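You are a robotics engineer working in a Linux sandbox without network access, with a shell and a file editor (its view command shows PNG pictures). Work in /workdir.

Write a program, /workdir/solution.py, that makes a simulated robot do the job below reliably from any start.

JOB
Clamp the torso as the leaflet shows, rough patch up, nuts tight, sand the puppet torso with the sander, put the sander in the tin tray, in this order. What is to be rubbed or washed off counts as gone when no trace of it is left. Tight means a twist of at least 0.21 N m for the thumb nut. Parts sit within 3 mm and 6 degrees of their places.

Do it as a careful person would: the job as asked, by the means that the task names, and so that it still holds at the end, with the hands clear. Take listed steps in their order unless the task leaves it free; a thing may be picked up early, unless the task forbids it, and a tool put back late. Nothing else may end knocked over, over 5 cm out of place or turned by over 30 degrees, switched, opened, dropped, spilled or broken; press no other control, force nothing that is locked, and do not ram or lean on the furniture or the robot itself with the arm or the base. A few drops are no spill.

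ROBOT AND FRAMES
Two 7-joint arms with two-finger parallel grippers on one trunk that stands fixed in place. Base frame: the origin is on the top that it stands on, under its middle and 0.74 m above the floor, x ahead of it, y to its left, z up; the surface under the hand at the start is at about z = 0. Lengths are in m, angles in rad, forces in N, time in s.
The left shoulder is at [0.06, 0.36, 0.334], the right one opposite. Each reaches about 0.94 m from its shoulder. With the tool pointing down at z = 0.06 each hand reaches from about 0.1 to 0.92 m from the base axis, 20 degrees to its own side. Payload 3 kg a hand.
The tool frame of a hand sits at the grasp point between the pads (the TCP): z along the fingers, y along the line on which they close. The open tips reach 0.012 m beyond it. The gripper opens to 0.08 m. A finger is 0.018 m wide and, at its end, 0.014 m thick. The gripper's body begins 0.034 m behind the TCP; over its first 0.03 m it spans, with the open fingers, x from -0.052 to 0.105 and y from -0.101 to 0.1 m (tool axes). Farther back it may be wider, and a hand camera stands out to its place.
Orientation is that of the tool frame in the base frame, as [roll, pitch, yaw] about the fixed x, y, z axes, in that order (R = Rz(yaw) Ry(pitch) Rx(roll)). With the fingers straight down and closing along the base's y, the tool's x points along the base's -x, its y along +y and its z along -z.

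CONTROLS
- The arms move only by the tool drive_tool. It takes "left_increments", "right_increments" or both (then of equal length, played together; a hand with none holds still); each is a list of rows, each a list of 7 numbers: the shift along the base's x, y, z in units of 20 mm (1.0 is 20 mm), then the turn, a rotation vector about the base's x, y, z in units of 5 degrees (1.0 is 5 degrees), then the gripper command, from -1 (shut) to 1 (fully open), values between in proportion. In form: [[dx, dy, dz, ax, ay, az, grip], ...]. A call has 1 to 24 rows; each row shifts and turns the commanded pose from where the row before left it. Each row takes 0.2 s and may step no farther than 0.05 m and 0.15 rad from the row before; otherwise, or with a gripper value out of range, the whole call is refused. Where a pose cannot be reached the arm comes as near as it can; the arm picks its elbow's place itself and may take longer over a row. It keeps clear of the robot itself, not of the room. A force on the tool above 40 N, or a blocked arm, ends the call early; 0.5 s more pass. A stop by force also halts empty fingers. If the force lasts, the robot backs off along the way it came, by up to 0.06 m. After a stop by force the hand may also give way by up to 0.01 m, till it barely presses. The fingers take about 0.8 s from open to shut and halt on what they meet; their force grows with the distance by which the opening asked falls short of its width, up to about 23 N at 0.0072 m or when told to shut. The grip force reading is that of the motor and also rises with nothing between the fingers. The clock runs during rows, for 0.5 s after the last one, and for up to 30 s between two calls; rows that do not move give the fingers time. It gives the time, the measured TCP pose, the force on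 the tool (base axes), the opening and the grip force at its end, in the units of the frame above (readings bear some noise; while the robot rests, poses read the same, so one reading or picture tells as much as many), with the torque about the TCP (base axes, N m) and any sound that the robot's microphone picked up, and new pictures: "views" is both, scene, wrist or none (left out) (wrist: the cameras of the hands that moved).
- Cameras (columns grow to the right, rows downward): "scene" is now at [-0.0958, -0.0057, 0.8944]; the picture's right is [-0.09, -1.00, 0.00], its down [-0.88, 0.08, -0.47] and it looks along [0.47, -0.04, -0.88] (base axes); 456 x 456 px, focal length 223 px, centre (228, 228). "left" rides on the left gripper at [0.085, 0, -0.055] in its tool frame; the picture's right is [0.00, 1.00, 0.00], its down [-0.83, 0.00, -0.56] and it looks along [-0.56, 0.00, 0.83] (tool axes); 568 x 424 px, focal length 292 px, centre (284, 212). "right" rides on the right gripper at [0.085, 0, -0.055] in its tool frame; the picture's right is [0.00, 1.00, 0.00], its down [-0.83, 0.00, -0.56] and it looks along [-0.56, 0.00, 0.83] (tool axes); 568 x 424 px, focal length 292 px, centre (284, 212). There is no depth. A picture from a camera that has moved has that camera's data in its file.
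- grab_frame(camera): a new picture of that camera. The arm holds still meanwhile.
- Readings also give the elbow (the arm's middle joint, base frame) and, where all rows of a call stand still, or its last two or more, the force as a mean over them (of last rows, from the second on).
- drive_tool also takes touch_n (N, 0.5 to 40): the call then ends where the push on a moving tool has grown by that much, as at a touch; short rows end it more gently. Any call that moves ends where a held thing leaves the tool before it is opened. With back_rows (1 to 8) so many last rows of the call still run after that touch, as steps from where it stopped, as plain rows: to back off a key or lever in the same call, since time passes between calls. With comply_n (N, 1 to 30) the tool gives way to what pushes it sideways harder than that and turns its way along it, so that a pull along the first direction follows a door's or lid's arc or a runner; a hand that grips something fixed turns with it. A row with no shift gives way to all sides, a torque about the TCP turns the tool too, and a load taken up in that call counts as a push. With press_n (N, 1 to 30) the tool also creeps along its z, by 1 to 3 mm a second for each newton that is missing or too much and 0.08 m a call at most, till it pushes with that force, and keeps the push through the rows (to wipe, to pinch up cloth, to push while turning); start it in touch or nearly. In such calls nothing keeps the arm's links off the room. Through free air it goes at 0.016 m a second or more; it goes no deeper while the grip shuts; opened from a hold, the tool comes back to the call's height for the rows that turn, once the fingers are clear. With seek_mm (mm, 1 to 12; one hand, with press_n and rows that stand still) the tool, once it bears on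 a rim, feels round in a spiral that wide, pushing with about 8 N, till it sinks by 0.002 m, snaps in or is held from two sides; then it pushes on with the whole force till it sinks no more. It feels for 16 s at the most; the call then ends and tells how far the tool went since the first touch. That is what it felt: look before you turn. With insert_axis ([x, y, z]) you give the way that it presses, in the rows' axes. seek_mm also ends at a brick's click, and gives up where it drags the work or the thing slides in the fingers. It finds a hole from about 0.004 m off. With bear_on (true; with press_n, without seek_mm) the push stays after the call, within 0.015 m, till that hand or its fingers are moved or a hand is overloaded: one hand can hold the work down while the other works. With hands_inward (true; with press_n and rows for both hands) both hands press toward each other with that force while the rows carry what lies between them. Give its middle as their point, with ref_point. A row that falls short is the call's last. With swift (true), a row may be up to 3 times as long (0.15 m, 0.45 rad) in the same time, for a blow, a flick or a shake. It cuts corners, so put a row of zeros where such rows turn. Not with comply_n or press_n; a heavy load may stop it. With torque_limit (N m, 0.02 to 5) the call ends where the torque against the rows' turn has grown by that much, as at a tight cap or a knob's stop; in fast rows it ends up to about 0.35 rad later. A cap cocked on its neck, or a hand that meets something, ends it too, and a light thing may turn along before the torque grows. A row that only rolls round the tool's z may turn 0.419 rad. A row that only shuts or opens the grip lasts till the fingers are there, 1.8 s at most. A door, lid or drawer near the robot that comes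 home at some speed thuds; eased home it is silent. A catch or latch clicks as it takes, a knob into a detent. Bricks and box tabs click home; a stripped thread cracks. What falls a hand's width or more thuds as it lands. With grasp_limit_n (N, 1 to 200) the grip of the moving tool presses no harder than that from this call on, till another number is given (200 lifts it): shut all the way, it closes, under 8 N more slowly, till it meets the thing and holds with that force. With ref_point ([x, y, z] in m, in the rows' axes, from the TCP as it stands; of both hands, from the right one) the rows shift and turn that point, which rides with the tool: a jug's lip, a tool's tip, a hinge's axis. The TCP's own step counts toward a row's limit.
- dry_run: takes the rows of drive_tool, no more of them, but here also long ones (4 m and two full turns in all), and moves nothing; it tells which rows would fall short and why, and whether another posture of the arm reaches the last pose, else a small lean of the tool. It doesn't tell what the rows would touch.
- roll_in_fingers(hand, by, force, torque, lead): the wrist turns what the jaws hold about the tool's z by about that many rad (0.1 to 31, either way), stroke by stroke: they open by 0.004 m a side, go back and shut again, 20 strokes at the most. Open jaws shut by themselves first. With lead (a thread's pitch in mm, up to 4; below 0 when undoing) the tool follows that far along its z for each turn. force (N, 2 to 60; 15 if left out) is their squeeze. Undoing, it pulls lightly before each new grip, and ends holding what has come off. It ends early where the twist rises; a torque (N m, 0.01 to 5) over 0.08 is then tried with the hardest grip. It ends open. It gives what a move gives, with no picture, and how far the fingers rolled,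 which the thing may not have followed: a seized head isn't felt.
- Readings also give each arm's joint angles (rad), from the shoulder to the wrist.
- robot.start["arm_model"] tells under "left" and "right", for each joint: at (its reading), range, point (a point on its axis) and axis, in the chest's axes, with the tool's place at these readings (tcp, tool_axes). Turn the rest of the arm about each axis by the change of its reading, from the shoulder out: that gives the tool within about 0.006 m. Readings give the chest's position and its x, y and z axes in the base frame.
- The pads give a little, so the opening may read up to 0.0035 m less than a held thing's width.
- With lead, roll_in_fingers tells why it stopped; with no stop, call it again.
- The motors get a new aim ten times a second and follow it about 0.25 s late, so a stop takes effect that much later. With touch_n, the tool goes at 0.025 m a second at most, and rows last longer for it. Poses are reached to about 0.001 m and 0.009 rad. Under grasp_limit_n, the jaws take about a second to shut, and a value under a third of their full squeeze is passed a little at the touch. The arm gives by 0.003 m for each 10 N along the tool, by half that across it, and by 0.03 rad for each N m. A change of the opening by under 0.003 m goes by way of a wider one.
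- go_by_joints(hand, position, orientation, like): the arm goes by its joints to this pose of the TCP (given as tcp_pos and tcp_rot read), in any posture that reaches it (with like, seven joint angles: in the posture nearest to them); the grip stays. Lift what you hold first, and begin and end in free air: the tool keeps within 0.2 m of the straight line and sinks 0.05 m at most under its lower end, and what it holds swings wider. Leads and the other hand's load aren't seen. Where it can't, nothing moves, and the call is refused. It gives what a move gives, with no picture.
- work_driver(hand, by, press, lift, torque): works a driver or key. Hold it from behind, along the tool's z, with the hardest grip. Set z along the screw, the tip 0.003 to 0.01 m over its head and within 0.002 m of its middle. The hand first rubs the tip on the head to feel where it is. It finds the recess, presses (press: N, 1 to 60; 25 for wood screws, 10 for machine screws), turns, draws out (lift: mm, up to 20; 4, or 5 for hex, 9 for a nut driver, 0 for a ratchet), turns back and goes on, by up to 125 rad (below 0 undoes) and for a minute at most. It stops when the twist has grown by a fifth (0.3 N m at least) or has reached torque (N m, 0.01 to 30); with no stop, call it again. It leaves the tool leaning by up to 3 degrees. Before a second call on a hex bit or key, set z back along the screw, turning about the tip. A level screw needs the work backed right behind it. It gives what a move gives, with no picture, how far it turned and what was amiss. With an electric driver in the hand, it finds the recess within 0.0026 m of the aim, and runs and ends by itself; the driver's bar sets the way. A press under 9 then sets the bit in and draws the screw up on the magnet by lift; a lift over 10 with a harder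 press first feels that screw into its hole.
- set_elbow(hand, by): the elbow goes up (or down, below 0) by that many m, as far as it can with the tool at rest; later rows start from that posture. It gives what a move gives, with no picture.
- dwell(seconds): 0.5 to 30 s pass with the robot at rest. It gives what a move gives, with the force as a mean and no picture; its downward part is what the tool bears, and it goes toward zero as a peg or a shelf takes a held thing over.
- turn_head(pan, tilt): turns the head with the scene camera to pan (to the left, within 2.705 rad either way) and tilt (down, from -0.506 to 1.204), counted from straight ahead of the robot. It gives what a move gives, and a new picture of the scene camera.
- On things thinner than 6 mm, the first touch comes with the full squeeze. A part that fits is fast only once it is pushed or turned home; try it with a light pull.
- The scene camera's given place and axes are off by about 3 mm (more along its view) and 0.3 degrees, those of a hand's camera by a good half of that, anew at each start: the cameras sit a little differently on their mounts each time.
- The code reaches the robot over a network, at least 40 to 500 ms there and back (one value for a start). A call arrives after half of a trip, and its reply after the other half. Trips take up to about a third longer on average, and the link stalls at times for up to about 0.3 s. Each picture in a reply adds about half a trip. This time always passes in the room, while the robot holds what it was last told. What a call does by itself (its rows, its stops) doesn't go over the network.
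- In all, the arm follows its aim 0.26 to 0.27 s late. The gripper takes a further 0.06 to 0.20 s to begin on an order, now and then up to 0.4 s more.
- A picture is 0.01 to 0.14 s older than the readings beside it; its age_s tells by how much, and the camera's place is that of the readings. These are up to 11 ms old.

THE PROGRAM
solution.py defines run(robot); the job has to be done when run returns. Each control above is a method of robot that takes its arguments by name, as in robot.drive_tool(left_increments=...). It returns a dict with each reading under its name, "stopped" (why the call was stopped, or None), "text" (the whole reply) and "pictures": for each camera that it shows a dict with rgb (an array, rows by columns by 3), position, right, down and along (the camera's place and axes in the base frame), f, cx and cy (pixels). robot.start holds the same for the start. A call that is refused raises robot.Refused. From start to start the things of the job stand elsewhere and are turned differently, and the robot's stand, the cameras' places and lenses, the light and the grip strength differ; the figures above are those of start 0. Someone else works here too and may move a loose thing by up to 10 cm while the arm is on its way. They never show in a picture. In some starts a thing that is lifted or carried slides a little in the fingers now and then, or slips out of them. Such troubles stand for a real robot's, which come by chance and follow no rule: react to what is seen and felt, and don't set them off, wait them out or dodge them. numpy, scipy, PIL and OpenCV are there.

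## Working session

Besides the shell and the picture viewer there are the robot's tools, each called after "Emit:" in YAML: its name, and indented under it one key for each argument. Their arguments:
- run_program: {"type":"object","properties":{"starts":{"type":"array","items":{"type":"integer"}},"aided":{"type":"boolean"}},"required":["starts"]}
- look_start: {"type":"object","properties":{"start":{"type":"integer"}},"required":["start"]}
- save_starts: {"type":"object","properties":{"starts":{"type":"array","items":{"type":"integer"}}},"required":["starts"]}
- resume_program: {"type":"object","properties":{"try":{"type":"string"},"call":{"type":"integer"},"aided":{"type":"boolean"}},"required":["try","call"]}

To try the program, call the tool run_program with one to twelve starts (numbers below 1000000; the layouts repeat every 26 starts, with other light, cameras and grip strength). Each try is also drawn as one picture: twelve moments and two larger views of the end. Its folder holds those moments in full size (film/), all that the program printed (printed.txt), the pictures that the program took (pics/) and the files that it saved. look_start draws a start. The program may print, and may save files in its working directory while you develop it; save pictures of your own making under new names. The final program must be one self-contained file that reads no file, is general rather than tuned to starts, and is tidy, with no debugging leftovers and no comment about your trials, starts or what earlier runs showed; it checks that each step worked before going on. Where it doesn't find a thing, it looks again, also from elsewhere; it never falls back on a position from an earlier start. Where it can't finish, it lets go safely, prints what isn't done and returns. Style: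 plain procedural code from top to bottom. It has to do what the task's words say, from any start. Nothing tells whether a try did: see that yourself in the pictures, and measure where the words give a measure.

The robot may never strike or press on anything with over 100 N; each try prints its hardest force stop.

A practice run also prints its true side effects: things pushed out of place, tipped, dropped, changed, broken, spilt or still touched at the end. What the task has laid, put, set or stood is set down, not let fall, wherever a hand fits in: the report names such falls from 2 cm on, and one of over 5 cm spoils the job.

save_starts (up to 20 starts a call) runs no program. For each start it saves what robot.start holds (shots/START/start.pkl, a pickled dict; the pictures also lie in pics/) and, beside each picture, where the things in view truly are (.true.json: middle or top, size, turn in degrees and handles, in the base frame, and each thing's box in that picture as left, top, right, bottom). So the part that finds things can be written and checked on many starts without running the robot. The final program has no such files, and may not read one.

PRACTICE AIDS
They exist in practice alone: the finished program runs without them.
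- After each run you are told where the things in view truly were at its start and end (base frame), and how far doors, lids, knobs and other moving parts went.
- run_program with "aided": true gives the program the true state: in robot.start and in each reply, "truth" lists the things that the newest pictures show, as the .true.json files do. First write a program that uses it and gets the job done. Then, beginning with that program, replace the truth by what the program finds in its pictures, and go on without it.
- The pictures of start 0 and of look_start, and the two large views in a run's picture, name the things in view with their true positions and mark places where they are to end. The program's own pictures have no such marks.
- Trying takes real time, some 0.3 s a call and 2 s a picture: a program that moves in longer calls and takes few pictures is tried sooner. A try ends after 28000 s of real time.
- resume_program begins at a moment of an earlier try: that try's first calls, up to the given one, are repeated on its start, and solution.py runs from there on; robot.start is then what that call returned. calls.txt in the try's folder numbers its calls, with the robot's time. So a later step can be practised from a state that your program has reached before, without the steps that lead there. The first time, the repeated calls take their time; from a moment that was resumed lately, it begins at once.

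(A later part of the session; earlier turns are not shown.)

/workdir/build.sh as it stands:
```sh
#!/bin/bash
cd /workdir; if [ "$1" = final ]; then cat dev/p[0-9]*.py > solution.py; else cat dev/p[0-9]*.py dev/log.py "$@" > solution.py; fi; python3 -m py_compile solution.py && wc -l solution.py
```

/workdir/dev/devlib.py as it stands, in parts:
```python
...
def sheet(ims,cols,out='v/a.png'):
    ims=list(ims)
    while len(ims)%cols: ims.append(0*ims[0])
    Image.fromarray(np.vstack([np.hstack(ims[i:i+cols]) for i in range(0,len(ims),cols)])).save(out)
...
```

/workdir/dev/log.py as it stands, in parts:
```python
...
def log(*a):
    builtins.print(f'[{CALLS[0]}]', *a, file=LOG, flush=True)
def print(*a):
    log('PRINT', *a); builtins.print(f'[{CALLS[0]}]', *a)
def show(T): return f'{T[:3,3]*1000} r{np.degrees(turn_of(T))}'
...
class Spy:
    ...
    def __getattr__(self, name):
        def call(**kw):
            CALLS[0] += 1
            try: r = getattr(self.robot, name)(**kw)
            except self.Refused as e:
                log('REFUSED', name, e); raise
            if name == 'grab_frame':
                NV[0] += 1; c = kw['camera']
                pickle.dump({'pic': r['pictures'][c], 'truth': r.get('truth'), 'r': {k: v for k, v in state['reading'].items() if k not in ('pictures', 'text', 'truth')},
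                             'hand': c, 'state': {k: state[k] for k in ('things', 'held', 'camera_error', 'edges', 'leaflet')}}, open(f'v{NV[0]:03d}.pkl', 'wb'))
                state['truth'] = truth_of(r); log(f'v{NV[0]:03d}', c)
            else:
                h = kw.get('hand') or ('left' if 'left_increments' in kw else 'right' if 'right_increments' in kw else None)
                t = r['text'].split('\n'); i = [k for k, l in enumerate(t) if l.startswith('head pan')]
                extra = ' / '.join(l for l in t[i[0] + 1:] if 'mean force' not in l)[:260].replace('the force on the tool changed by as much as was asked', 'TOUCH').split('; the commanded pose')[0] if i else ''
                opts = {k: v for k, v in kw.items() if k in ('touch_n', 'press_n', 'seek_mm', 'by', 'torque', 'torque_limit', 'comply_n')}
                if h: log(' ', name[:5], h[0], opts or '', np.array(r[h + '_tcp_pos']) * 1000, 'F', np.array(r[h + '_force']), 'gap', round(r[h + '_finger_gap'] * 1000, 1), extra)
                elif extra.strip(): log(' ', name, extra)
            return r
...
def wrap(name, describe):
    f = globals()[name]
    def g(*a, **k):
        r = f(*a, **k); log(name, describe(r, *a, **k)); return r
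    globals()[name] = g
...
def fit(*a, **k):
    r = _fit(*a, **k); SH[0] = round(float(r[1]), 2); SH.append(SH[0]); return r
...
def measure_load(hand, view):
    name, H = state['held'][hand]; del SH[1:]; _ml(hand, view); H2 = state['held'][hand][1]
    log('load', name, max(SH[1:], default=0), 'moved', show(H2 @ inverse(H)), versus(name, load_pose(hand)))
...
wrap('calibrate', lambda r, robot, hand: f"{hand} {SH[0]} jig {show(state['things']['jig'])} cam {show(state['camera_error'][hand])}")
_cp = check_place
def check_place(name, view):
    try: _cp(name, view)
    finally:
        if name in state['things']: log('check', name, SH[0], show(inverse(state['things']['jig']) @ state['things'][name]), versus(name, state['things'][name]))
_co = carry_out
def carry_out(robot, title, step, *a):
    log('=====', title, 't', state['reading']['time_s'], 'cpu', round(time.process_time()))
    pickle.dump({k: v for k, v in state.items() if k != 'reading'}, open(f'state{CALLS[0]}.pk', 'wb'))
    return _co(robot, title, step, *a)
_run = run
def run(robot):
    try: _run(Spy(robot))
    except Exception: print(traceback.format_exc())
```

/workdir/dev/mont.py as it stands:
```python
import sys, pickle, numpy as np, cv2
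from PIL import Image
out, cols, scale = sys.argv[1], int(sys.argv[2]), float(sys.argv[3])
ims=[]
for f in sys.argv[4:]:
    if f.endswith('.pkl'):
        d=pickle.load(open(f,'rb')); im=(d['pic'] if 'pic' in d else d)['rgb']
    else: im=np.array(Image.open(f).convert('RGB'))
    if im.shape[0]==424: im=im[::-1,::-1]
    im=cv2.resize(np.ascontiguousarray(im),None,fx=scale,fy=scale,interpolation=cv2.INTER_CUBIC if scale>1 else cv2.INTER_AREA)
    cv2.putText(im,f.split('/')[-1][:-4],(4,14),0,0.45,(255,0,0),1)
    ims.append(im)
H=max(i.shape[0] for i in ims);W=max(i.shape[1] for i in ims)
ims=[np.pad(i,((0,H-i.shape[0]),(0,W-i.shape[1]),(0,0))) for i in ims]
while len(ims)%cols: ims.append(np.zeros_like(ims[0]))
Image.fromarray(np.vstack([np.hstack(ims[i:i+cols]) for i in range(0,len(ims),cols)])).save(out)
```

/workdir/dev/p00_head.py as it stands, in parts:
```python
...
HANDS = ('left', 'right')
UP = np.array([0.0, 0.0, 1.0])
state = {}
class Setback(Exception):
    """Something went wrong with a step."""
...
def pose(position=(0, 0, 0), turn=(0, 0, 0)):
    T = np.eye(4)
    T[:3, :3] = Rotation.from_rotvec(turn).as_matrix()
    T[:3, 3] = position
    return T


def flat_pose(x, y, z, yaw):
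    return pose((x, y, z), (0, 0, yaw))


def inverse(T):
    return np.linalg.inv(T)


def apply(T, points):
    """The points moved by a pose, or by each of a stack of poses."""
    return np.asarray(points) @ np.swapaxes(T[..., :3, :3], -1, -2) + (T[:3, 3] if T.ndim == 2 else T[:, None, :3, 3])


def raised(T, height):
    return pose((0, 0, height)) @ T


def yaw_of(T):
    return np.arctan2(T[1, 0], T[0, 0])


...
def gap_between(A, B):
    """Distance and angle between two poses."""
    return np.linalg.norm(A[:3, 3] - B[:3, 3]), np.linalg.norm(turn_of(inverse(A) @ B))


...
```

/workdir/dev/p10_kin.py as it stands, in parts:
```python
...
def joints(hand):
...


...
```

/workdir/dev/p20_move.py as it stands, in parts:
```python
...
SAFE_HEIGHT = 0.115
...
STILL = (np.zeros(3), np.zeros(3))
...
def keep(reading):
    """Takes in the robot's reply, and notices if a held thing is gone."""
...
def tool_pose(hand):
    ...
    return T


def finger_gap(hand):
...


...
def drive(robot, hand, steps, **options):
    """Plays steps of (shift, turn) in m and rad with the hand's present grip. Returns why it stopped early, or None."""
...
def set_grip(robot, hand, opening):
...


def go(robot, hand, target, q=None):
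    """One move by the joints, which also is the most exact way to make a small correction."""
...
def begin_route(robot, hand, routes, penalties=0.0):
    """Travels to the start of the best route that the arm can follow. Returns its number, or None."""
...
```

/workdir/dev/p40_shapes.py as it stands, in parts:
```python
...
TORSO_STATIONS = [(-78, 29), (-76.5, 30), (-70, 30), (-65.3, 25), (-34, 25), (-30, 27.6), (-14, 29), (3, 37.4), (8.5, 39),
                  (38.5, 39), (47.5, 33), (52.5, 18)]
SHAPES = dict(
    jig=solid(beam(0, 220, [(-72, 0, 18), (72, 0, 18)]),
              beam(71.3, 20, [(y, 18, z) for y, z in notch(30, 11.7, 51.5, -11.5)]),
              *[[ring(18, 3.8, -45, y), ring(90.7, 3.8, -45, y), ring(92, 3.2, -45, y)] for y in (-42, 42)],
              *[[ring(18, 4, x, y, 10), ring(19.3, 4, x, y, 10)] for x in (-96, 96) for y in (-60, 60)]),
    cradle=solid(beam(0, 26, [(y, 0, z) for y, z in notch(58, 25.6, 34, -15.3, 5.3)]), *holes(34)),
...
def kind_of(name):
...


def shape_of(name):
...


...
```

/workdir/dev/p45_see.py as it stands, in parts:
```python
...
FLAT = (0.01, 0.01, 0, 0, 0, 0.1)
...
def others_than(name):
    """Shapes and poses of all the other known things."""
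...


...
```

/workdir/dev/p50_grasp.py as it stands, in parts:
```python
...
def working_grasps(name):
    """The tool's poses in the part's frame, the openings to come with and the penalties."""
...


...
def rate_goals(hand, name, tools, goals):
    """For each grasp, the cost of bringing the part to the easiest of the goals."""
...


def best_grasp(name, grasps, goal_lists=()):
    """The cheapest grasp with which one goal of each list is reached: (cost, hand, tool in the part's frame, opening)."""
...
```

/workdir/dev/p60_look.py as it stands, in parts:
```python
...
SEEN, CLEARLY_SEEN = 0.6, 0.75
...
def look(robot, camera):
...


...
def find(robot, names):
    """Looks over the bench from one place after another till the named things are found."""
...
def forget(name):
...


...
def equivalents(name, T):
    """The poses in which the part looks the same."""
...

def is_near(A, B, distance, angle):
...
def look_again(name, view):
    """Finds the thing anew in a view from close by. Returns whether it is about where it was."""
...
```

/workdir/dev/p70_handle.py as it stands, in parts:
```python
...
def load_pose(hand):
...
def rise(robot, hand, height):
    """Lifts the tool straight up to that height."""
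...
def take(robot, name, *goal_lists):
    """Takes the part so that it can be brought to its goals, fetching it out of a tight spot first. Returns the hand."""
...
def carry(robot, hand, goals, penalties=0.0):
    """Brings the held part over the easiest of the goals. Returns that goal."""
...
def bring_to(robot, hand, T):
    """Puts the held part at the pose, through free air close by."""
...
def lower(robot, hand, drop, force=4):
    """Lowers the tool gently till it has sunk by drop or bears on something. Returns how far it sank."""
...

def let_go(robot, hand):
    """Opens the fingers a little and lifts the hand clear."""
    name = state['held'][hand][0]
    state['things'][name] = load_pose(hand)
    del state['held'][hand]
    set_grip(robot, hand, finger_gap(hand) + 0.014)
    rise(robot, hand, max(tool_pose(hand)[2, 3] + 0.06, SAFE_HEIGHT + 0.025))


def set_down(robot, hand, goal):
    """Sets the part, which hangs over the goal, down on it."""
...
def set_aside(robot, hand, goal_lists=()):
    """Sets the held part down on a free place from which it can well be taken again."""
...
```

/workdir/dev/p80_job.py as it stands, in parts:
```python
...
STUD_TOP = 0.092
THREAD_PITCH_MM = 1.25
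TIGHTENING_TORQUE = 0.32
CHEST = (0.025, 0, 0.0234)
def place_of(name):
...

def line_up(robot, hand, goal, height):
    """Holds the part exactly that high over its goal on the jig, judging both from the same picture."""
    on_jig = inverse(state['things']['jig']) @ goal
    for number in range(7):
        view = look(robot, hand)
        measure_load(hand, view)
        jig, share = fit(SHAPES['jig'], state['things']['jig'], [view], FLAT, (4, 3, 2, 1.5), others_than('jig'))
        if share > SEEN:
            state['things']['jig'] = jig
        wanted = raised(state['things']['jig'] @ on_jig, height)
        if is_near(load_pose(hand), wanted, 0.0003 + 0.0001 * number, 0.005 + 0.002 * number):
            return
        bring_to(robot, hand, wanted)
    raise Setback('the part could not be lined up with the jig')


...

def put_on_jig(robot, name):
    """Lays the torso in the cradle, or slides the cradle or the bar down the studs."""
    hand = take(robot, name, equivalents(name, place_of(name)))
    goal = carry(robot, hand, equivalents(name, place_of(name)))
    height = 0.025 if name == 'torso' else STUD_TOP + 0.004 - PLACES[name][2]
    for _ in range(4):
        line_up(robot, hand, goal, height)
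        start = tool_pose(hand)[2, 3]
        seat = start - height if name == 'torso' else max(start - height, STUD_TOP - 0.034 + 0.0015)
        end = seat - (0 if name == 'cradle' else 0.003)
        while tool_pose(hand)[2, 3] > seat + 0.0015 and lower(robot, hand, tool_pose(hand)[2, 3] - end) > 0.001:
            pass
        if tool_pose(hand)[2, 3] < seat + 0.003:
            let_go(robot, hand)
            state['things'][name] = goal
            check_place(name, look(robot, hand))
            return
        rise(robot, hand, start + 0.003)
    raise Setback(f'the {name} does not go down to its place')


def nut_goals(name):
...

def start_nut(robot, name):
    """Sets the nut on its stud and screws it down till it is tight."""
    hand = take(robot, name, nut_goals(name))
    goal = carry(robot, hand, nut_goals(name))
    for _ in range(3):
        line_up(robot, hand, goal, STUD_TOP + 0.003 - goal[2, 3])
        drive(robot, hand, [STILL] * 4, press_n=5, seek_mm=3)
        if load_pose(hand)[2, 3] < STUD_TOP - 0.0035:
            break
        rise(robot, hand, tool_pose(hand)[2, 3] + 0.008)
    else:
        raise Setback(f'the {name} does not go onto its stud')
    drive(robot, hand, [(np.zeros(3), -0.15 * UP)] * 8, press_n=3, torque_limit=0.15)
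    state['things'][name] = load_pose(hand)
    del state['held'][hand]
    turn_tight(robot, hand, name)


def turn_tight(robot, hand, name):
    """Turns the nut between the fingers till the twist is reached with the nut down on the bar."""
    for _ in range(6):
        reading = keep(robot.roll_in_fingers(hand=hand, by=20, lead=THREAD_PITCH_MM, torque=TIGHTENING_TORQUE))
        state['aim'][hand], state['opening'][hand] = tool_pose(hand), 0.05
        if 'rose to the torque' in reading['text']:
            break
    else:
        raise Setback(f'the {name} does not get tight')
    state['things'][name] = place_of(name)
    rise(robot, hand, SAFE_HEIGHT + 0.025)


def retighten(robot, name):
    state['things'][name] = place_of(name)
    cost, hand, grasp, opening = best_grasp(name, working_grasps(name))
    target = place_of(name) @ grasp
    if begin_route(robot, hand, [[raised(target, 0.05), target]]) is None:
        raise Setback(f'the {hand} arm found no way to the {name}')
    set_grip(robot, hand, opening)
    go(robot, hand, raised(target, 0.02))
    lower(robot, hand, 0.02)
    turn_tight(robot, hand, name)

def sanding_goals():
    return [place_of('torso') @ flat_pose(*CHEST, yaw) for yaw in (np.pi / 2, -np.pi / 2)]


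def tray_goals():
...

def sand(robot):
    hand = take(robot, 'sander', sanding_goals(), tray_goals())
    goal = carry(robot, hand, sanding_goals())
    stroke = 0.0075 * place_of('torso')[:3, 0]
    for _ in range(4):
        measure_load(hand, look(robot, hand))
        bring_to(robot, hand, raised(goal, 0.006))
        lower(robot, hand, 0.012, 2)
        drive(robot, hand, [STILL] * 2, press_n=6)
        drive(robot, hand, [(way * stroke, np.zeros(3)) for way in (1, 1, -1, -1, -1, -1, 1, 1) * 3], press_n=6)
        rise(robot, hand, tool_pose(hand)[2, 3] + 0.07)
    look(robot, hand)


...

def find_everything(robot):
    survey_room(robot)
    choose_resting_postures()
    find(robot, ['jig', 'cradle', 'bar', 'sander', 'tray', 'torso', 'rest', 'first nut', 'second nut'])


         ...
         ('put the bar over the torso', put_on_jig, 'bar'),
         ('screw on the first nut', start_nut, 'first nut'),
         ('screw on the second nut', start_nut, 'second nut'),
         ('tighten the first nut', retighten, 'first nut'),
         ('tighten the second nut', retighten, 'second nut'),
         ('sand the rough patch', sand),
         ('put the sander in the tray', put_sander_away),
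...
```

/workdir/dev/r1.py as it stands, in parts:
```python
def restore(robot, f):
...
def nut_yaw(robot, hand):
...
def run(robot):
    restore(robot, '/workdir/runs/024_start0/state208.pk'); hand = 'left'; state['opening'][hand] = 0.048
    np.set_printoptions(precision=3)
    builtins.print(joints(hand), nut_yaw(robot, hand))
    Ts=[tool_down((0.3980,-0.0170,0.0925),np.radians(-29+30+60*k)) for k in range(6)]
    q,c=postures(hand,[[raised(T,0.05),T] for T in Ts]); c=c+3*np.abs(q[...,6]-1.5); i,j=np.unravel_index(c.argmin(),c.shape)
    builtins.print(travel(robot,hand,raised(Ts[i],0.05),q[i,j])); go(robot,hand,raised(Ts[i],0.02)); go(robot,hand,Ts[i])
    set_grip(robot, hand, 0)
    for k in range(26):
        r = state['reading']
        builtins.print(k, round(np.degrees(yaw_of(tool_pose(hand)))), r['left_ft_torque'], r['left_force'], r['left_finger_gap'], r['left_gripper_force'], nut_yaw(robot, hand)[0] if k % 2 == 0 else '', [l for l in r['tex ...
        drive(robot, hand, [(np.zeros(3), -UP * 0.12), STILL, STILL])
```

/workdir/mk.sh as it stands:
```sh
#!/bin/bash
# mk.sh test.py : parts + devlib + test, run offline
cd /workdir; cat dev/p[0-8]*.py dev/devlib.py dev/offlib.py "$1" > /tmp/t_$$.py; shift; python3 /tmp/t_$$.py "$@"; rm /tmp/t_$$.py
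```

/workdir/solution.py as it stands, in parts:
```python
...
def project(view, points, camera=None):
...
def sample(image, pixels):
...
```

```bash
cd /workdir && python3 - <<'EOF'
s=open('dev/r1.py').read()
s=s.replace("np.abs(q[...,6]-1.5)","np.abs(q[...,6]+0.3)")
a=s.index("    for k in range(26):")
s=s[:a]+"""    def report(tag):
        r=state['reading']; t=[r['left_ft_torque'][2]]+[keep(robot.dwell(seconds=0.5))['left_ft_torque'][2] for _ in range(3)]
        builtins.print(tag, 'hand',round(np.degrees(yaw_of(tool_pose(hand)))),'nut',nut_yaw(robot,hand)[0], t, r['stopped'] and r['stopped'][:40], [l for l in r['text'].split('\\n') if 'heard' in l])
    def turn(rate,n,**o): drive(robot,hand,[(np.zeros(3),-tool_pose(hand)[:3,2]*rate)]*n,**o)
    report('start')
    for k in range(2): turn(0.14,7); report('back')
    for lim in (0.05,0.1,0.1,0.15,0.2,0.3):
        turn(-0.04,24,torque_limit=lim); report(f'slow {lim}')
    def regrip():
        set_grip(robot,hand,0.045); d=2.0-joints(hand)[6]; turn(d/14,14); set_grip(robot,hand,0)
    for rate,lim in ((0.15,0.2),(0.15,0.3),(0.15,0.4),(0.15,0.6),(0.4,0.4),(0.4,0.7)):
        regrip(); turn(-rate,int(3.5/rate),torque_limit=lim); report(f'{rate} {lim}')
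    for tq in (0.32,0.45,0.6):
        r=keep(robot.roll_in_fingers(hand=hand,by=6,lead=1.25,torque=tq)); builtins.print(r['text'].split('\\n')[-4:]); report(f'roll {tq}')
"""
open('dev/r1.py','w').write(s)
EOF
./build.sh dev/r1.py
```

```text
1456 solution.py
```

Emit:
resume_program:
  try: "024_start0"
  call: 207
  aided: true

```text
start 0: the program ran to its end; ended at 849 s after 112 calls; force stops 0; side effects: none; picture: runs/027_start0/film.png
truly, at the start (base frame, m): waist cradle middle [0.262, 0.109, 0.017], turned -71.0 degrees; puppet torso middle [0.419, 0.271, 0.031], turned -96.0 degrees; clamp bar middle [0.151, -0.12, 0.013], turned 132.0 degrees; thumb nut middle [0.195, 0.037, 0.009], turned -43.0 degrees; thumb nut middle [0.197, -0.289, 0.009], turned 11.0 degrees; sander middle [0.24, -0.214, 0.016], turned 145.0 degrees; jig tray top [0.386, -0.406, 0.004], turned -67.0 degrees; leaflet middle [0.623, -0.128, 0.133], turned -98.0 degrees; tin tray middle [0.386, -0.406, 0.009], turned -67.0 degrees; torso rest middle [0.419, 0.272, 0.014], turned -96.0 degrees
truly, at the end (base frame, m): waist cradle middle [0.356, -0.01, 0.035], turned -99.0 degrees; puppet torso middle [0.348, -0.06, 0.052], turned -99.0 degrees; clamp bar middle [0.357, -0.01, 0.065], turned 81.0 degrees; thumb nut middle [0.315, -0.004, 0.086], turned -87.0 degrees; thumb nut middle [0.398, -0.017, 0.086], turned -49.0 degrees; sander middle [0.24, -0.214, 0.016], turned 145.0 degrees; jig tray top [0.386, -0.406, 0.004], turned -67.0 degrees; leaflet middle [0.623, -0.128, 0.133], turned -98.0 degrees; torso rest middle [0.419, 0.272, 0.014], turned -96.0 degrees; tin tray middle [0.386, -0.406, 0.009], turned -67.0 degrees
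[-0.016  0.063  0.356  2.075 -0.358  1.379 -1.021] (-29.0, [0.398, -0.017, 0.086], 0)
True
start hand 121 nut -28.0 [0.05, -0.07, -0.06, -0.14] None []
back hand 178 nut 28.0 [-0.03, -0.02, -0.03, -0.03] None []
back hand -126 nut 85.0 [-0.01, 0.03, 0.04, -0.06] None []
slow 0.05 hand 178 nut 30.0 [0.01, -0.04, -0.02, -0.01] None []
slow 0.1 hand 139 nut -10.0 [-0.05, -0.05, -0.05, -0.03] stopped in row 18 (left hand): the torqu []
slow 0.1 hand 138 nut -11.0 [-0.03, -0.02, -0.04, -0.02] stopped in row 3 (left hand): the torque []
slow 0.15 hand 134 nut -15.0 [-0.09, -0.06, -0.05, -0.05] stopped in row 3 (left hand): the torque []
slow 0.2 hand 129 nut -19.0 [-0.13, -0.13, -0.08, 0.0] stopped in row 3 (left hand): the torque []
slow 0.3 hand 123 nut -25.0 [-0.07, -0.17, -0.07, -0.1] stopped in row 4 (left hand): the torque []
0.15 0.2 hand -105 nut -27.0 [-0.14, 0.0, -0.12, 0.06] stopped in row 2 (left hand): the torque []
0.15 0.3 hand -110 nut -31.0 [-0.24, -0.1, 0.04, -0.1] stopped in row 3 (left hand): the torque []
0.15 0.4 hand -94 nut -32.0 [-0.06, 0.03, 0.15, 0.14] stopped in row 2 (left hand): the torque []
0.15 0.6 hand 72 nut -35.0 [0.14, 0.07, 0.09, 0.11] None []
0.4 0.4 hand -164 nut -36.0 [-0.06, -0.12, -0.04, 0.0] stopped in row 3 (left hand): the torque []
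0.4 0.7 hand 80 nut -48.0 [0.01, 0.03, -0.03, -0.05] None []
['head pan, tilt: [-0.087, 1.08]', 'fingers rolled: 0.122', 'strokes: 2', 'stopped: the twist at the wrist rose to the torque asked for']
roll 0.32 hand 73 nut -48.0 [0.02, 0.0, -0.02, -0.03] the twist at the wrist rose to the torqu []
['chest axes: [[1.0, 0.0, 0.0], [0.0, 1.0, 0.0], [0.0, 0.0, 1.0]]', 'head pan, tilt: [-0.087, 1.08]', 'fingers rolled: 6.004', 'strokes: 3']
roll 0.45 hand -90 nut -48.0 [0.01, -0.02, 0.03, -0.04] None []
['head pan, tilt: [-0.087, 1.08]', 'fingers rolled: 3.543', 'strokes: 4', 'stopped: it turns too hard, or the strokes slip, at about 0.52 N m']
roll 0.6 hand 48 nut -49.0 [0.01, 0.01, -0.02, -0.02] it turns too hard, or the strokes slip,  []
```

```bash
cd /workdir
grep "\] v0" runs/024_start0/log.txt | awk '$1>"[260]"' | tail -7 | tr '\n' ' '; cat > dev/t30.py <<'EOF'
import sys
def chest_picture(view):
    x, y = np.meshgrid(np.arange(-4, 50, 0.5), np.arange(-30, 30, 0.5), indexing='ij')
    half = np.interp(x, *np.array(TORSO_STATIONS).T)
    z = 0.6 * half * np.maximum(0, 1 - np.abs(y / half) ** 3) ** (1 / 3)
    points = apply(state['things']['torso'], np.stack([x, y, z], -1) / 1000)
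    return sample(view['tones'][..., 1].copy(), project(view, points))
ims=[]
for f in sys.argv[1:]:
    v=restore(f); c=chest_picture(v); g=cv2.GaussianBlur(c,(0,0),1.5)
    b=ndimage.grey_closing(g,size=(15,15))-g
    print(f[-8:],np.percentile(b[12:-12,12:-12],[50,90,99,100]).round(3))
    ims.append(cv2.resize(np.vstack([np.clip(128+500*(c-np.median(c)),0,255),np.clip(b*3000,0,255)]).astype('u1'),None,fx=2,fy=2))
sheet(ims,len(ims))
EOF
./mk.sh dev/t30.py $(grep "\] v0" runs/024_start0/log.txt | tail -7 | head -5 | awk '{print "runs/024_start0/"$2".pkl"}')
```

```text
[265] v056 right [272] v057 right [279] v058 right [286] v059 right [293] v060 right [296] v061 right [302] v062 right v056.pkl [0.007 0.475 1.084 1.128]
v057.pkl [0.004 0.586 1.045 1.105]
v058.pkl [0.    0.629 1.037 1.102]
v059.pkl [0.    0.626 0.978 1.074]
v060.pkl [0.    0.631 0.949 1.03 ]
```

```bash
cd /workdir && cp v/a.png v/b.png; python3 dev/mont.py v/c.png 3 0.7 runs/024_start0/v05[678].pkl; python3 -c "
from PIL import Image
a=Image.open('v/b.png').convert('RGB');b=Image.open('v/c.png');o=Image.new('RGB',(1200,a.height+b.height));o.paste(a,(0,0));o.paste(b,(0,a.height));o.save('v/a.png')"
```

```text
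(no output)
```

View /workdir/v/a.png

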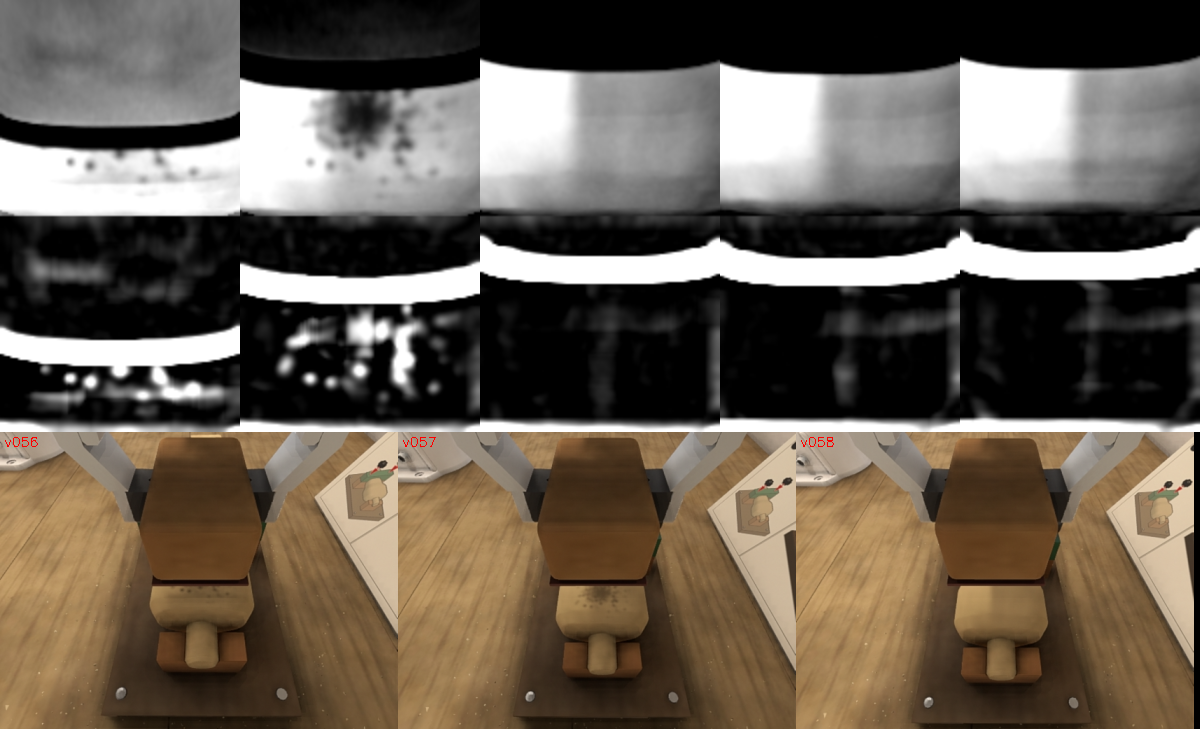

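```bash
cd /workdir && python3 - <<'EOF'
s=open('dev/p80_job.py').read()
a=s.index("def check_place"); b=s.index("def put_on_jig")
s=s[:a]+'''def check_place(name, view):
    """Makes sure that the part sits at its place on the jig."""
    is_nut = kind_of(name) == 'nut'
    freedom = (0.001, 0.001, 0.005, 0, 0, 0.3) if is_nut else (0.003, 0.003, 0.003, 0.05, 0.05, 0.05)
    starts = [state['things'][name] @ flat_pose(0, 0, 0, yaw) for yaw in ((0, 0.35, -0.35) if is_nut else (0,))]
    T, share = max((fit(shape_of(name), start, [view], freedom, others=others_than(name)) for start in starts), key=lambda result: result[1])
    if share < 0.5:
        forget(name)
        raise Setback(f'the {name} is not seen on the jig')
    state['things'][name] = T
    if not any(is_near(T, goal, 0.0025, 0.6 if is_nut else 0.08) for goal in equivalents(name, place_of(name))):
        raise Setback(f'the {name} does not sit at its place')


'''+s[b:]
a=s.index("def start_nut"); b=s.index("def sanding_goals")
s=s[:a]+'''def start_nut(robot, name):
    """Feels the nut onto its stud and starts it on the thread."""
    hand = take(robot, name, nut_goals(name))
    goal = carry(robot, hand, nut_goals(name))
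    for _ in range(3):
        line_up(robot, hand, goal, STUD_TOP + 0.003 - goal[2, 3])
        drive(robot, hand, [STILL] * 4, press_n=5, seek_mm=3)
        if load_pose(hand)[2, 3] < STUD_TOP - 0.0035:
            drive(robot, hand, [(np.zeros(3), -0.15 * UP)] * 8, press_n=3, torque_limit=0.15)
            state['things'][name] = load_pose(hand)
            del state['held'][hand]
            return
        rise(robot, hand, tool_pose(hand)[2, 3] + 0.008)
    raise Setback(f'the {name} does not go onto its stud')


def reach_nut(robot, name):
    """Brings a hand round the nut on its stud, unless one is there. Returns the hand."""
    stud = place_of(name)
    nut = state['things'][name] = raised(stud, state['things'].get(name, stud)[2, 3] - stud[2, 3])
    for hand in HANDS:
        if np.linalg.norm(tool_pose(hand)[:3, 3] - nut[:3, 3]) < 0.025:
            return hand
    _, hand, grasp, opening = best_grasp(name, working_grasps(name))
    if begin_route(robot, hand, [[raised(nut @ grasp, 0.05), nut @ grasp]]) is None:
        raise Setback(f'the {hand} arm found no way to the {name}')
    set_grip(robot, hand, opening)
    refit_jig(look(robot, hand))
    target = raised(place_of(name), nut[2, 3] - stud[2, 3]) @ grasp
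    go(robot, hand, raised(target, 0.02))
    if lower(robot, hand, 0.02) < 0.015:
        raise Setback(f'the fingers do not go round the {name}')
    go(robot, hand, target)
    return hand


def roll_nut(robot, hand, angle, torque):
    """Turns the nut on between the fingers. Returns whether a twist ended that."""
    stopped = keep(robot.roll_in_fingers(hand=hand, by=angle, lead=THREAD_PITCH_MM, torque=torque))['stopped'] or ''
    state['aim'][hand], state['opening'][hand] = tool_pose(hand), finger_gap(hand)
    return 'rose to the torque' in stopped or 'too hard' in stopped


def tighten(robot, name, firmly):
    """Runs the nut down till it takes more twist than the job asks for; firmly, it then gets all that the fingers give."""
    hand = reach_nut(robot, name)
    if not (firmly and roll_nut(robot, hand, 4, FIRM_TORQUE)):
        if not any(roll_nut(robot, hand, 20, SEATING_TORQUE) for _ in range(4)):
            raise Setback(f'the {name} does not get tight')
    rise(robot, hand, SAFE_HEIGHT + 0.025)
    state['things'][name] = place_of(name)
    check_place(name, look(robot, hand))


'''+s[b:]
a=s.index("def sand(robot)"); b=s.index("def find_everything")
s=s[:a]+'''def patch_shows(view):
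    """Whether any dark speck is left on the torso's chest."""
    x, y = np.meshgrid(np.arange(0, 50, 0.5), np.arange(-29, 29, 0.5), indexing='ij')
    half = np.interp(x, *np.array(TORSO_STATIONS).T)
    z = 0.6 * half * np.maximum(0, 1 - np.abs(y / half) ** 3) ** (1 / 3)
    pixels = project(view, apply(state['things']['torso'], np.stack([x, y, z], -1) / 1000))
    chest = cv2.GaussianBlur(sample(view['tones'], pixels).mean(2), (0, 0), 1.5)
    dips = np.minimum(ndimage.grey_closing(chest, (17, 1)), ndimage.grey_closing(chest, (1, 17))) - chest
    state['dips'] = np.percentile(dips[10:-10, 10:-10], [90, 99, 100])
    return np.count_nonzero(dips[10:-10, 10:-10] > 0.03) > 10


def sand(robot):
    """Strokes the chest lengthwise with light pressure till the patch is gone, and then some more."""
    hand = take(robot, 'sander', sanding_goals(), tray_goals())
    goal = carry(robot, hand, sanding_goals())
    measure_load(hand, look(robot, hand))
    stroke, clean_looks = 0.0075 * place_of('torso')[:3, 0], 0
    for _ in range(12):
        bring_to(robot, hand, raised(goal, 0.008))
        if not 0.002 < lower(robot, hand, 0.015, 2) < 0.014:
            raise Setback('the sander does not meet the chest where it should')
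        drive(robot, hand, [STILL] * 2, press_n=6)
        drive(robot, hand, [(way * stroke, np.zeros(3)) for way in (1, 1, -1, -1, -1, -1, 1, 1) * 3], press_n=6)
        rise(robot, hand, tool_pose(hand)[2, 3] + 0.09)
        go(robot, hand, state['aim'][hand] @ pose((-0.03, 0, 0)))
        view = look(robot, hand)
        measure_load(hand, view)
        clean_looks = 0 if patch_shows(view) else clean_looks + 1
        if clean_looks == 3:
            return
    raise Setback('the rough patch still shows')


def put_sander_away(robot):
    if 'tray' not in state['things']:
        find(robot, ['tray'])
    for hand, (name, in_hand) in list(state['held'].items()):
        if rate_goals(hand, name, [inverse(in_hand)], tray_goals())[0] > 8:
            set_aside(robot, hand, [tray_goals()])
    hand = next(iter(state['held'])) if state['held'] else take(robot, 'sander', tray_goals())
    for _ in range(4):
        goal = carry(robot, hand, tray_goals())
        view = look(robot, hand)
        measure_load(hand, view)
        if look_again('tray', view):
            break
        if 'tray' not in state['things']:
            find(robot, ['tray'])
    else:
        raise Setback('the tray is not found under the sander')
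    set_down(robot, hand, min(tray_goals(), key=lambda T: gap_between(T, goal)[1]))
    if not look_again('sander', look(robot, hand)):
        raise Setback('the sander is not seen in the tray')


'''+s[b:]
s=s.replace("TIGHTENING_TORQUE = 0.32","SEATING_TORQUE, FIRM_TORQUE = 0.32, 0.45")
s=s.replace("""        jig, share = fit(SHAPES['jig'], state['things']['jig'], [view], FLAT, (4, 3, 2, 1.5), others_than('jig'))
        if share > SEEN:
            state['things']['jig'] = jig
""","""        refit_jig(view)
""")
s=s.replace("def line_up(",'''def refit_jig(view):
    jig, share = fit(SHAPES['jig'], state['things']['jig'], [view], FLAT, (4, 3, 2, 1.5), others_than('jig'))
    if share > SEEN:
        state['things']['jig'] = jig


def line_up(''')
s=s.replace("""         ('screw on the first nut', start_nut, 'first nut'),
         ('screw on the second nut', start_nut, 'second nut'),
         ('tighten the first nut', retighten, 'first nut'),
         ('tighten the second nut', retighten, 'second nut'),
""","""         ('start the first nut', start_nut, 'first nut'),
         ('run the first nut down', tighten, 'first nut', False),
         ('start the second nut', start_nut, 'second nut'),
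         ('run the second nut down', tighten, 'second nut', False),
         ('tighten the first nut', tighten, 'first nut', True),
         ('tighten the second nut', tighten, 'second nut', True),
""")
open('dev/p80_job.py','w').write(s)
s=open('dev/p70_handle.py').read()
s=s.replace('''def let_go(robot, hand):
    """Opens the fingers a little and lifts the hand clear."""
    name = state['held'][hand][0]
    state['things'][name] = load_pose(hand)
    del state['held'][hand]
''','''def let_go(robot, hand, goal):
    """Leaves the part at the goal: opens the fingers a little and lifts the hand clear."""
    state['things'][state['held'].pop(hand)[0]] = goal
''').replace("    let_go(robot, hand)\n","    let_go(robot, hand, goal)\n")
open('dev/p70_handle.py','w').write(s)
s=open('dev/p80_job.py').read()
s=s.replace("""            let_go(robot, hand)
            state['things'][name] = goal
""","""            let_go(robot, hand, goal)
""")
open('dev/p80_job.py','w').write(s)
s=open('dev/log.py').read()
s=s.replace("_cp = check_place","wrap('patch_shows', lambda r, v: f\"{r} {state['dips'] * 1000}\")\nwrap('refit_jig', lambda r, v: f\"{SH[0]} {show(state['things']['jig'])}\")\n_cp = check_place")
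s=s.replace("            CALLS[0] += 1\n            try: r = getattr(self.robot, name)(**kw)\n","            try: r = getattr(self.robot, name)(**kw); CALLS[0] += 1\n")
open('dev/log.py','w').write(s)
EOF
./build.sh
```

```text
1468 solution.py
```

Emit:
run_program:
  starts: [1,2,3,4,5,6]
  aided: true

```text
start 1: the program ran to its end; ended at 1041 s after 370 calls; force stops 0; side effects: none; picture: runs/028_start1/film.png
truly, at the start (base frame, m): waist cradle middle [0.078, -0.103, 0.017], turned 142.0 degrees; puppet torso middle [0.116, 0.12, 0.03], turned 175.0 degrees; clamp bar middle [0.354, -0.278, 0.013], turned 0.0 degrees; thumb nut middle [0.193, -0.181, 0.009], turned 114.0 degrees; thumb nut middle [0.119, -0.211, 0.009], turned 118.0 degrees; sander middle [0.255, -0.432, 0.016], turned -114.0 degrees; jig tray top [0.548, -0.288, 0.004], turned -68.0 degrees; leaflet middle [0.534, 0.05, 0.133], turned -54.0 degrees; tin tray middle [0.548, -0.288, 0.009], turned -68.0 degrees
truly, at the end (base frame, m): waist cradle middle [0.259, -0.055, 0.035], turned -54.0 degrees; puppet torso middle [0.289, -0.095, 0.052], turned -54.0 degrees; clamp bar middle [0.26, -0.055, 0.065], turned 126.0 degrees; thumb nut middle [0.294, -0.03, 0.086], turned 97.0 degrees; thumb nut middle [0.225, -0.079, 0.086], turned 7.0 degrees; sander middle [0.549, -0.287, 0.02], turned 22.0 degrees; jig tray top [0.548, -0.288, 0.004], turned -68.0 degrees
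[279] Setback in "sand the rough patch": the right arm found no way to bring the sander
[347] The torso is clamped and sanded, and the sander is in the tray.

start 2: the program ran to its end; ended at 429 s after 371 calls; force stops 0; side effects: jig nut0 is still touched; picture: runs/028_start2/film.png
truly, at the start (base frame, m): waist cradle middle [0.129, -0.072, 0.017], turned 161.0 degrees; puppet torso middle [0.239, 0.307, 0.025], turned 125.0 degrees; clamp bar middle [0.296, -0.303, 0.013], turned -118.0 degrees; thumb nut middle [0.291, -0.382, 0.009], turned 22.0 degrees; thumb nut middle [0.389, -0.209, 0.009], turned 91.0 degrees; sander middle [0.484, -0.16, 0.016], turned 51.0 degrees; jig tray top [0.465, -0.307, 0.004], turned -87.0 degrees; leaflet middle [0.534, 0.05, 0.133], turned -54.0 degrees; tin tray middle [0.465, -0.307, 0.009], turned -87.0 degrees; torso rest middle [0.211, 0.214, 0.014], turned -71.0 degrees
truly, at the end (base frame, m): waist cradle middle [0.259, -0.055, 0.035], turned 125.0 degrees; puppet torso middle [0.289, -0.096, 0.052], turned -54.0 degrees; clamp bar middle [0.26, -0.055, 0.065], turned -54.0 degrees; thumb nut middle [0.403, -0.093, 0.228], turned 42.0 degrees; thumb nut middle [0.389, -0.209, 0.009], turned 91.0 degrees; sander middle [0.484, -0.16, 0.016], turned 51.0 degrees; jig tray top [0.465, -0.307, 0.004], turned -87.0 degrees; leaflet middle [0.534, 0.05, 0.133], turned -54.0 degrees; tin tray middle [0.465, -0.307, 0.009], turned -87.0 degrees; torso rest middle [0.211, 0.214, 0.014], turned -71.0 degrees
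[143] Setback in "lay the torso in the cradle": the torso does not go down to its place
[225] Setback in "start the first nut": the right arm found no way to bring the first nut
[225] Setback in "start the first nut": the right arm found no way to bring the first nut
[225] Setback in "start the first nut": the right arm found no way to bring the first nut
[225] Setback in "start the first nut": the right arm found no way to bring the first nut
[225] Setback in "start the first nut": the right arm found no way to bring the first nut
[225] Setback in "start the first nut": the right arm found no way to bring the first nut
[225] Setback in "let go safely": the right arm found no way to bring the first nut
[225] Setback in "let go safely": the right arm found no way to bring the first nut
[225] Setback in "let go safely": the right arm found no way to bring the first nut
[225] Setback in "let go safely": the right arm found no way to bring the first nut
[225] Setback in "let go safely": the right arm found no way to bring the first nut
[225] Setback in "let go safely": the right arm found no way to bring the first nut
[225] Not done: start the first nut; run the first nut down; start the second nut; run the second nut down; tighten the first nut; tighten the second nut; sand the rough patch; put the sander in the tray; take the hands clear

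start 3: the program ran to its end; ended at 1544 s after 780 calls; force stops 2, the hardest at 40 N; side effects: jig block is still touched; picture: runs/028_start3/film.png
truly, at the start (base frame, m): waist cradle middle [0.183, 0.121, 0.017], turned 30.0 degrees; puppet torso middle [0.342, 0.308, 0.023], turned -79.0 degrees; clamp bar middle [0.108, -0.203, 0.013], turned -123.0 degrees; sander middle [0.342, -0.258, 0.016], turned -27.0 degrees; jig tray top [0.31, -0.416, 0.004], turned -60.0 degrees; leaflet middle [0.554, -0.13, 0.133], turned -99.0 degrees; torso rest middle [0.435, 0.186, 0.014], turned -99.0 degrees
truly, at the end (base frame, m): waist cradle middle [0.286, -0.01, 0.035], turned -99.0 degrees; puppet torso middle [0.278, -0.061, 0.052], turned -99.0 degrees; clamp bar middle [0.285, -0.011, 0.065], turned 81.0 degrees; thumb nut middle [0.328, -0.017, 0.086], turned 27.0 degrees; thumb nut middle [0.245, -0.004, 0.086], turned -8.0 degrees; sander middle [0.436, -0.061, 0.239], turned 4.0 degrees; jig tray top [0.31, -0.416, 0.004], turned -60.0 degrees; leaflet middle [0.554, -0.13, 0.133], turned -99.0 degrees; torso rest middle [0.435, 0.186, 0.014], turned -99.0 degrees; tin tray middle [0.31, -0.416, 0.009], turned -60.0 degrees
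[181] Setback in "put the bar over the torso": the bar could not be taken
[262] Setback in "put the bar over the torso": the bar could not be taken
[345] Setback in "put the bar over the torso": the bar could not be taken
[589] Setback in "tighten the first nut": the first nut does not get tight
[631] Setback in "sand the rough patch": the right arm found no way to bring the sander
[632] Setback in "sand the rough patch": the right arm found no way to bring the sander
[634] Setback in "sand the rough patch": the right arm found no way to bring the sander
[634] Setback in "sand the rough patch": the right arm found no way to bring the sander
[634] Setback in "sand the rough patch": the right arm found no way to bring the sander
[634] Setback in "sand the rough patch": the right arm found no way to bring the sander
[634] Setback in "let go safely": the right arm found no way to bring the sander
[634] Setback in "let go safely": the right arm found no way to bring the sander
[634] Setback in "let go safely": the right arm found no way to bring the sander
[634] Setback in "let go safely": the right arm found no way to bring the sander
[634] Setback in "let go safely": the right arm found no way to bring the sander
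[634] Setback in "let go safely": the right arm found no way to bring the sander
[634] Not done: sand the rough patch; put the sander in the tray; take the hands clear

start 4: the program ran to its end; ended at 142 s after 76 calls; force stops 1, the hardest at 40 N; side effects: none; picture: runs/028_start4/film.png
truly, at the start (base frame, m): waist cradle middle [0.137, -0.094, 0.017], turned -141.0 degrees; puppet torso middle [0.216, 0.236, 0.031], turned -71.0 degrees; clamp bar middle [0.211, -0.272, 0.013], turned -120.0 degrees; thumb nut middle [0.373, -0.284, 0.009], turned 135.0 degrees; thumb nut middle [0.254, -0.391, 0.009], turned -85.0 degrees; sander middle [0.511, -0.198, 0.016], turned 59.0 degrees; jig tray top [0.504, -0.415, 0.004], turned -130.0 degrees; leaflet middle [0.534, 0.05, 0.133], turned -54.0 degrees; tin tray middle [0.504, -0.415, 0.009], turned -130.0 degrees
truly, at the end (base frame, m): waist cradle middle [0.137, -0.094, 0.017], turned -141.0 degrees; puppet torso middle [0.216, 0.236, 0.031], turned -71.0 degrees; clamp bar middle [0.211, -0.272, 0.013], turned -120.0 degrees; thumb nut middle [0.373, -0.284, 0.009], turned 135.0 degrees; thumb nut middle [0.254, -0.391, 0.009], turned -85.0 degrees; sander middle [0.511, -0.198, 0.016], turned 59.0 degrees; jig tray top [0.504, -0.415, 0.004], turned -130.0 degrees; torso rest middle [0.216, 0.236, 0.014], turned -71.0 degrees; leaflet middle [0.534, 0.05, 0.133], turned -54.0 degrees
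[30] Setback in "put the cradle on the studs": the hand met something on its way down to the cradle
[39] Setback in "put the cradle on the studs": the hand met something on its way down to the cradle
[48] Setback in "put the cradle on the studs": the hand met something on its way down to the cradle
[57] Setback in "put the cradle on the studs": the hand met something on its way down to the cradle
[66] Setback in "put the cradle on the studs": the hand met something on its way down to the cradle
[75] Setback in "put the cradle on the studs": the hand met something on its way down to the cradle
[76] Not done: put the cradle on the studs; lay the torso in the cradle; put the bar over the torso; start the first nut; run the first nut down; start the second nut; run the second nut down; tighten the first nut; tighten the second nut; sand the rough patch; put the sander in the tray; take the hands clear

start 5: the program ran to its end; ended at 1093 s after 390 calls; force stops 0; side effects: none; picture: runs/028_start5/film.png
truly, at the start (base frame, m): waist cradle middle [0.122, -0.087, 0.017], turned -64.0 degrees; puppet torso middle [0.244, 0.175, 0.031], turned -84.0 degrees; clamp bar middle [0.263, -0.304, 0.013], turned 91.0 degrees; thumb nut middle [0.412, -0.301, 0.009], turned -46.0 degrees; thumb nut middle [0.405, -0.384, 0.009], turned 166.0 degrees; sander middle [0.21, -0.214, 0.016], turned 126.0 degrees; jig tray top [0.616, -0.335, 0.004], turned -79.0 degrees; leaflet middle [0.584, 0.05, 0.133], turned -54.0 degrees; tin tray middle [0.616, -0.335, 0.009], turned -79.0 degrees; torso rest middle [0.244, 0.176, 0.014], turned -84.0 degrees
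truly, at the end (base frame, m): waist cradle middle [0.31, -0.055, 0.035], turned -54.0 degrees; puppet torso middle [0.339, -0.096, 0.052], turned -54.0 degrees; clamp bar middle [0.309, -0.055, 0.065], turned -54.0 degrees; thumb nut middle [0.344, -0.03, 0.086], turned -73.0 degrees; thumb nut middle [0.275, -0.079, 0.086], turned -171.0 degrees; sander middle [0.617, -0.336, 0.02], turned -169.0 degrees; jig tray top [0.616, -0.335, 0.004], turned -79.0 degrees
[284] Setback in "sand the rough patch": the sander slipped out of the fingers
[380] The torso is clamped and sanded, and the sander is in the tray.

start 6: the program ran to its end; ended at 292 s after 130 calls; force stops 0; side effects: none; picture: runs/028_start6/film.png
truly, at the start (base frame, m): waist cradle middle [0.173, 0.091, 0.017], turned 169.0 degrees; puppet torso middle [0.429, 0.239, 0.03], turned 121.0 degrees; clamp bar middle [0.187, -0.198, 0.013], turned -113.0 degrees; thumb nut middle [0.209, -0.001, 0.009], turned 131.0 degrees; thumb nut middle [0.252, -0.149, 0.009], turned -67.0 degrees; sander middle [0.368, -0.204, 0.016], turned 2.0 degrees; jig tray top [0.44, -0.345, 0.004], turned -120.0 degrees; leaflet middle [0.625, -0.059, 0.133], turned -99.0 degrees; torso rest middle [0.439, 0.248, 0.014], turned -131.0 degrees; tin tray middle [0.44, -0.345, 0.009], turned -120.0 degrees
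truly, at the end (base frame, m): waist cradle middle [0.357, 0.061, 0.035], turned -100.0 degrees; puppet torso middle [0.417, 0.228, 0.03], turned 146.0 degrees; clamp bar middle [0.187, -0.198, 0.013], turned -113.0 degrees; thumb nut middle [0.209, -0.001, 0.009], turned 131.0 degrees; thumb nut middle [0.252, -0.149, 0.009], turned -67.0 degrees; sander middle [0.368, -0.204, 0.016], turned 2.0 degrees; jig tray top [0.44, -0.345, 0.004], turned -120.0 degrees; torso rest middle [0.432, 0.24, 0.014], turned -128.0 degrees; leaflet middle [0.625, -0.059, 0.133], turned -99.0 degrees
[64] Setback in "lay the torso in the cradle": the fingers did not close on the torso
[80] Setback in "lay the torso in the cradle": the fingers did not close on the torso
[92] Setback in "lay the torso in the cradle": the fingers did not close on the torso
[104] Setback in "lay the torso in the cradle": the fingers did not close on the torso
[116] Setback in "lay the torso in the cradle": the fingers did not close on the torso
[128] Setback in "lay the torso in the cradle": the fingers did not close on the torso
[130] Not done: lay the torso in the cradle; put the bar over the torso; start the first nut; run the first nut down; start the second nut; run the second nut down; tighten the first nut; tighten the second nut; sand the rough patch; put the sander in the tray; take the hands clear
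```

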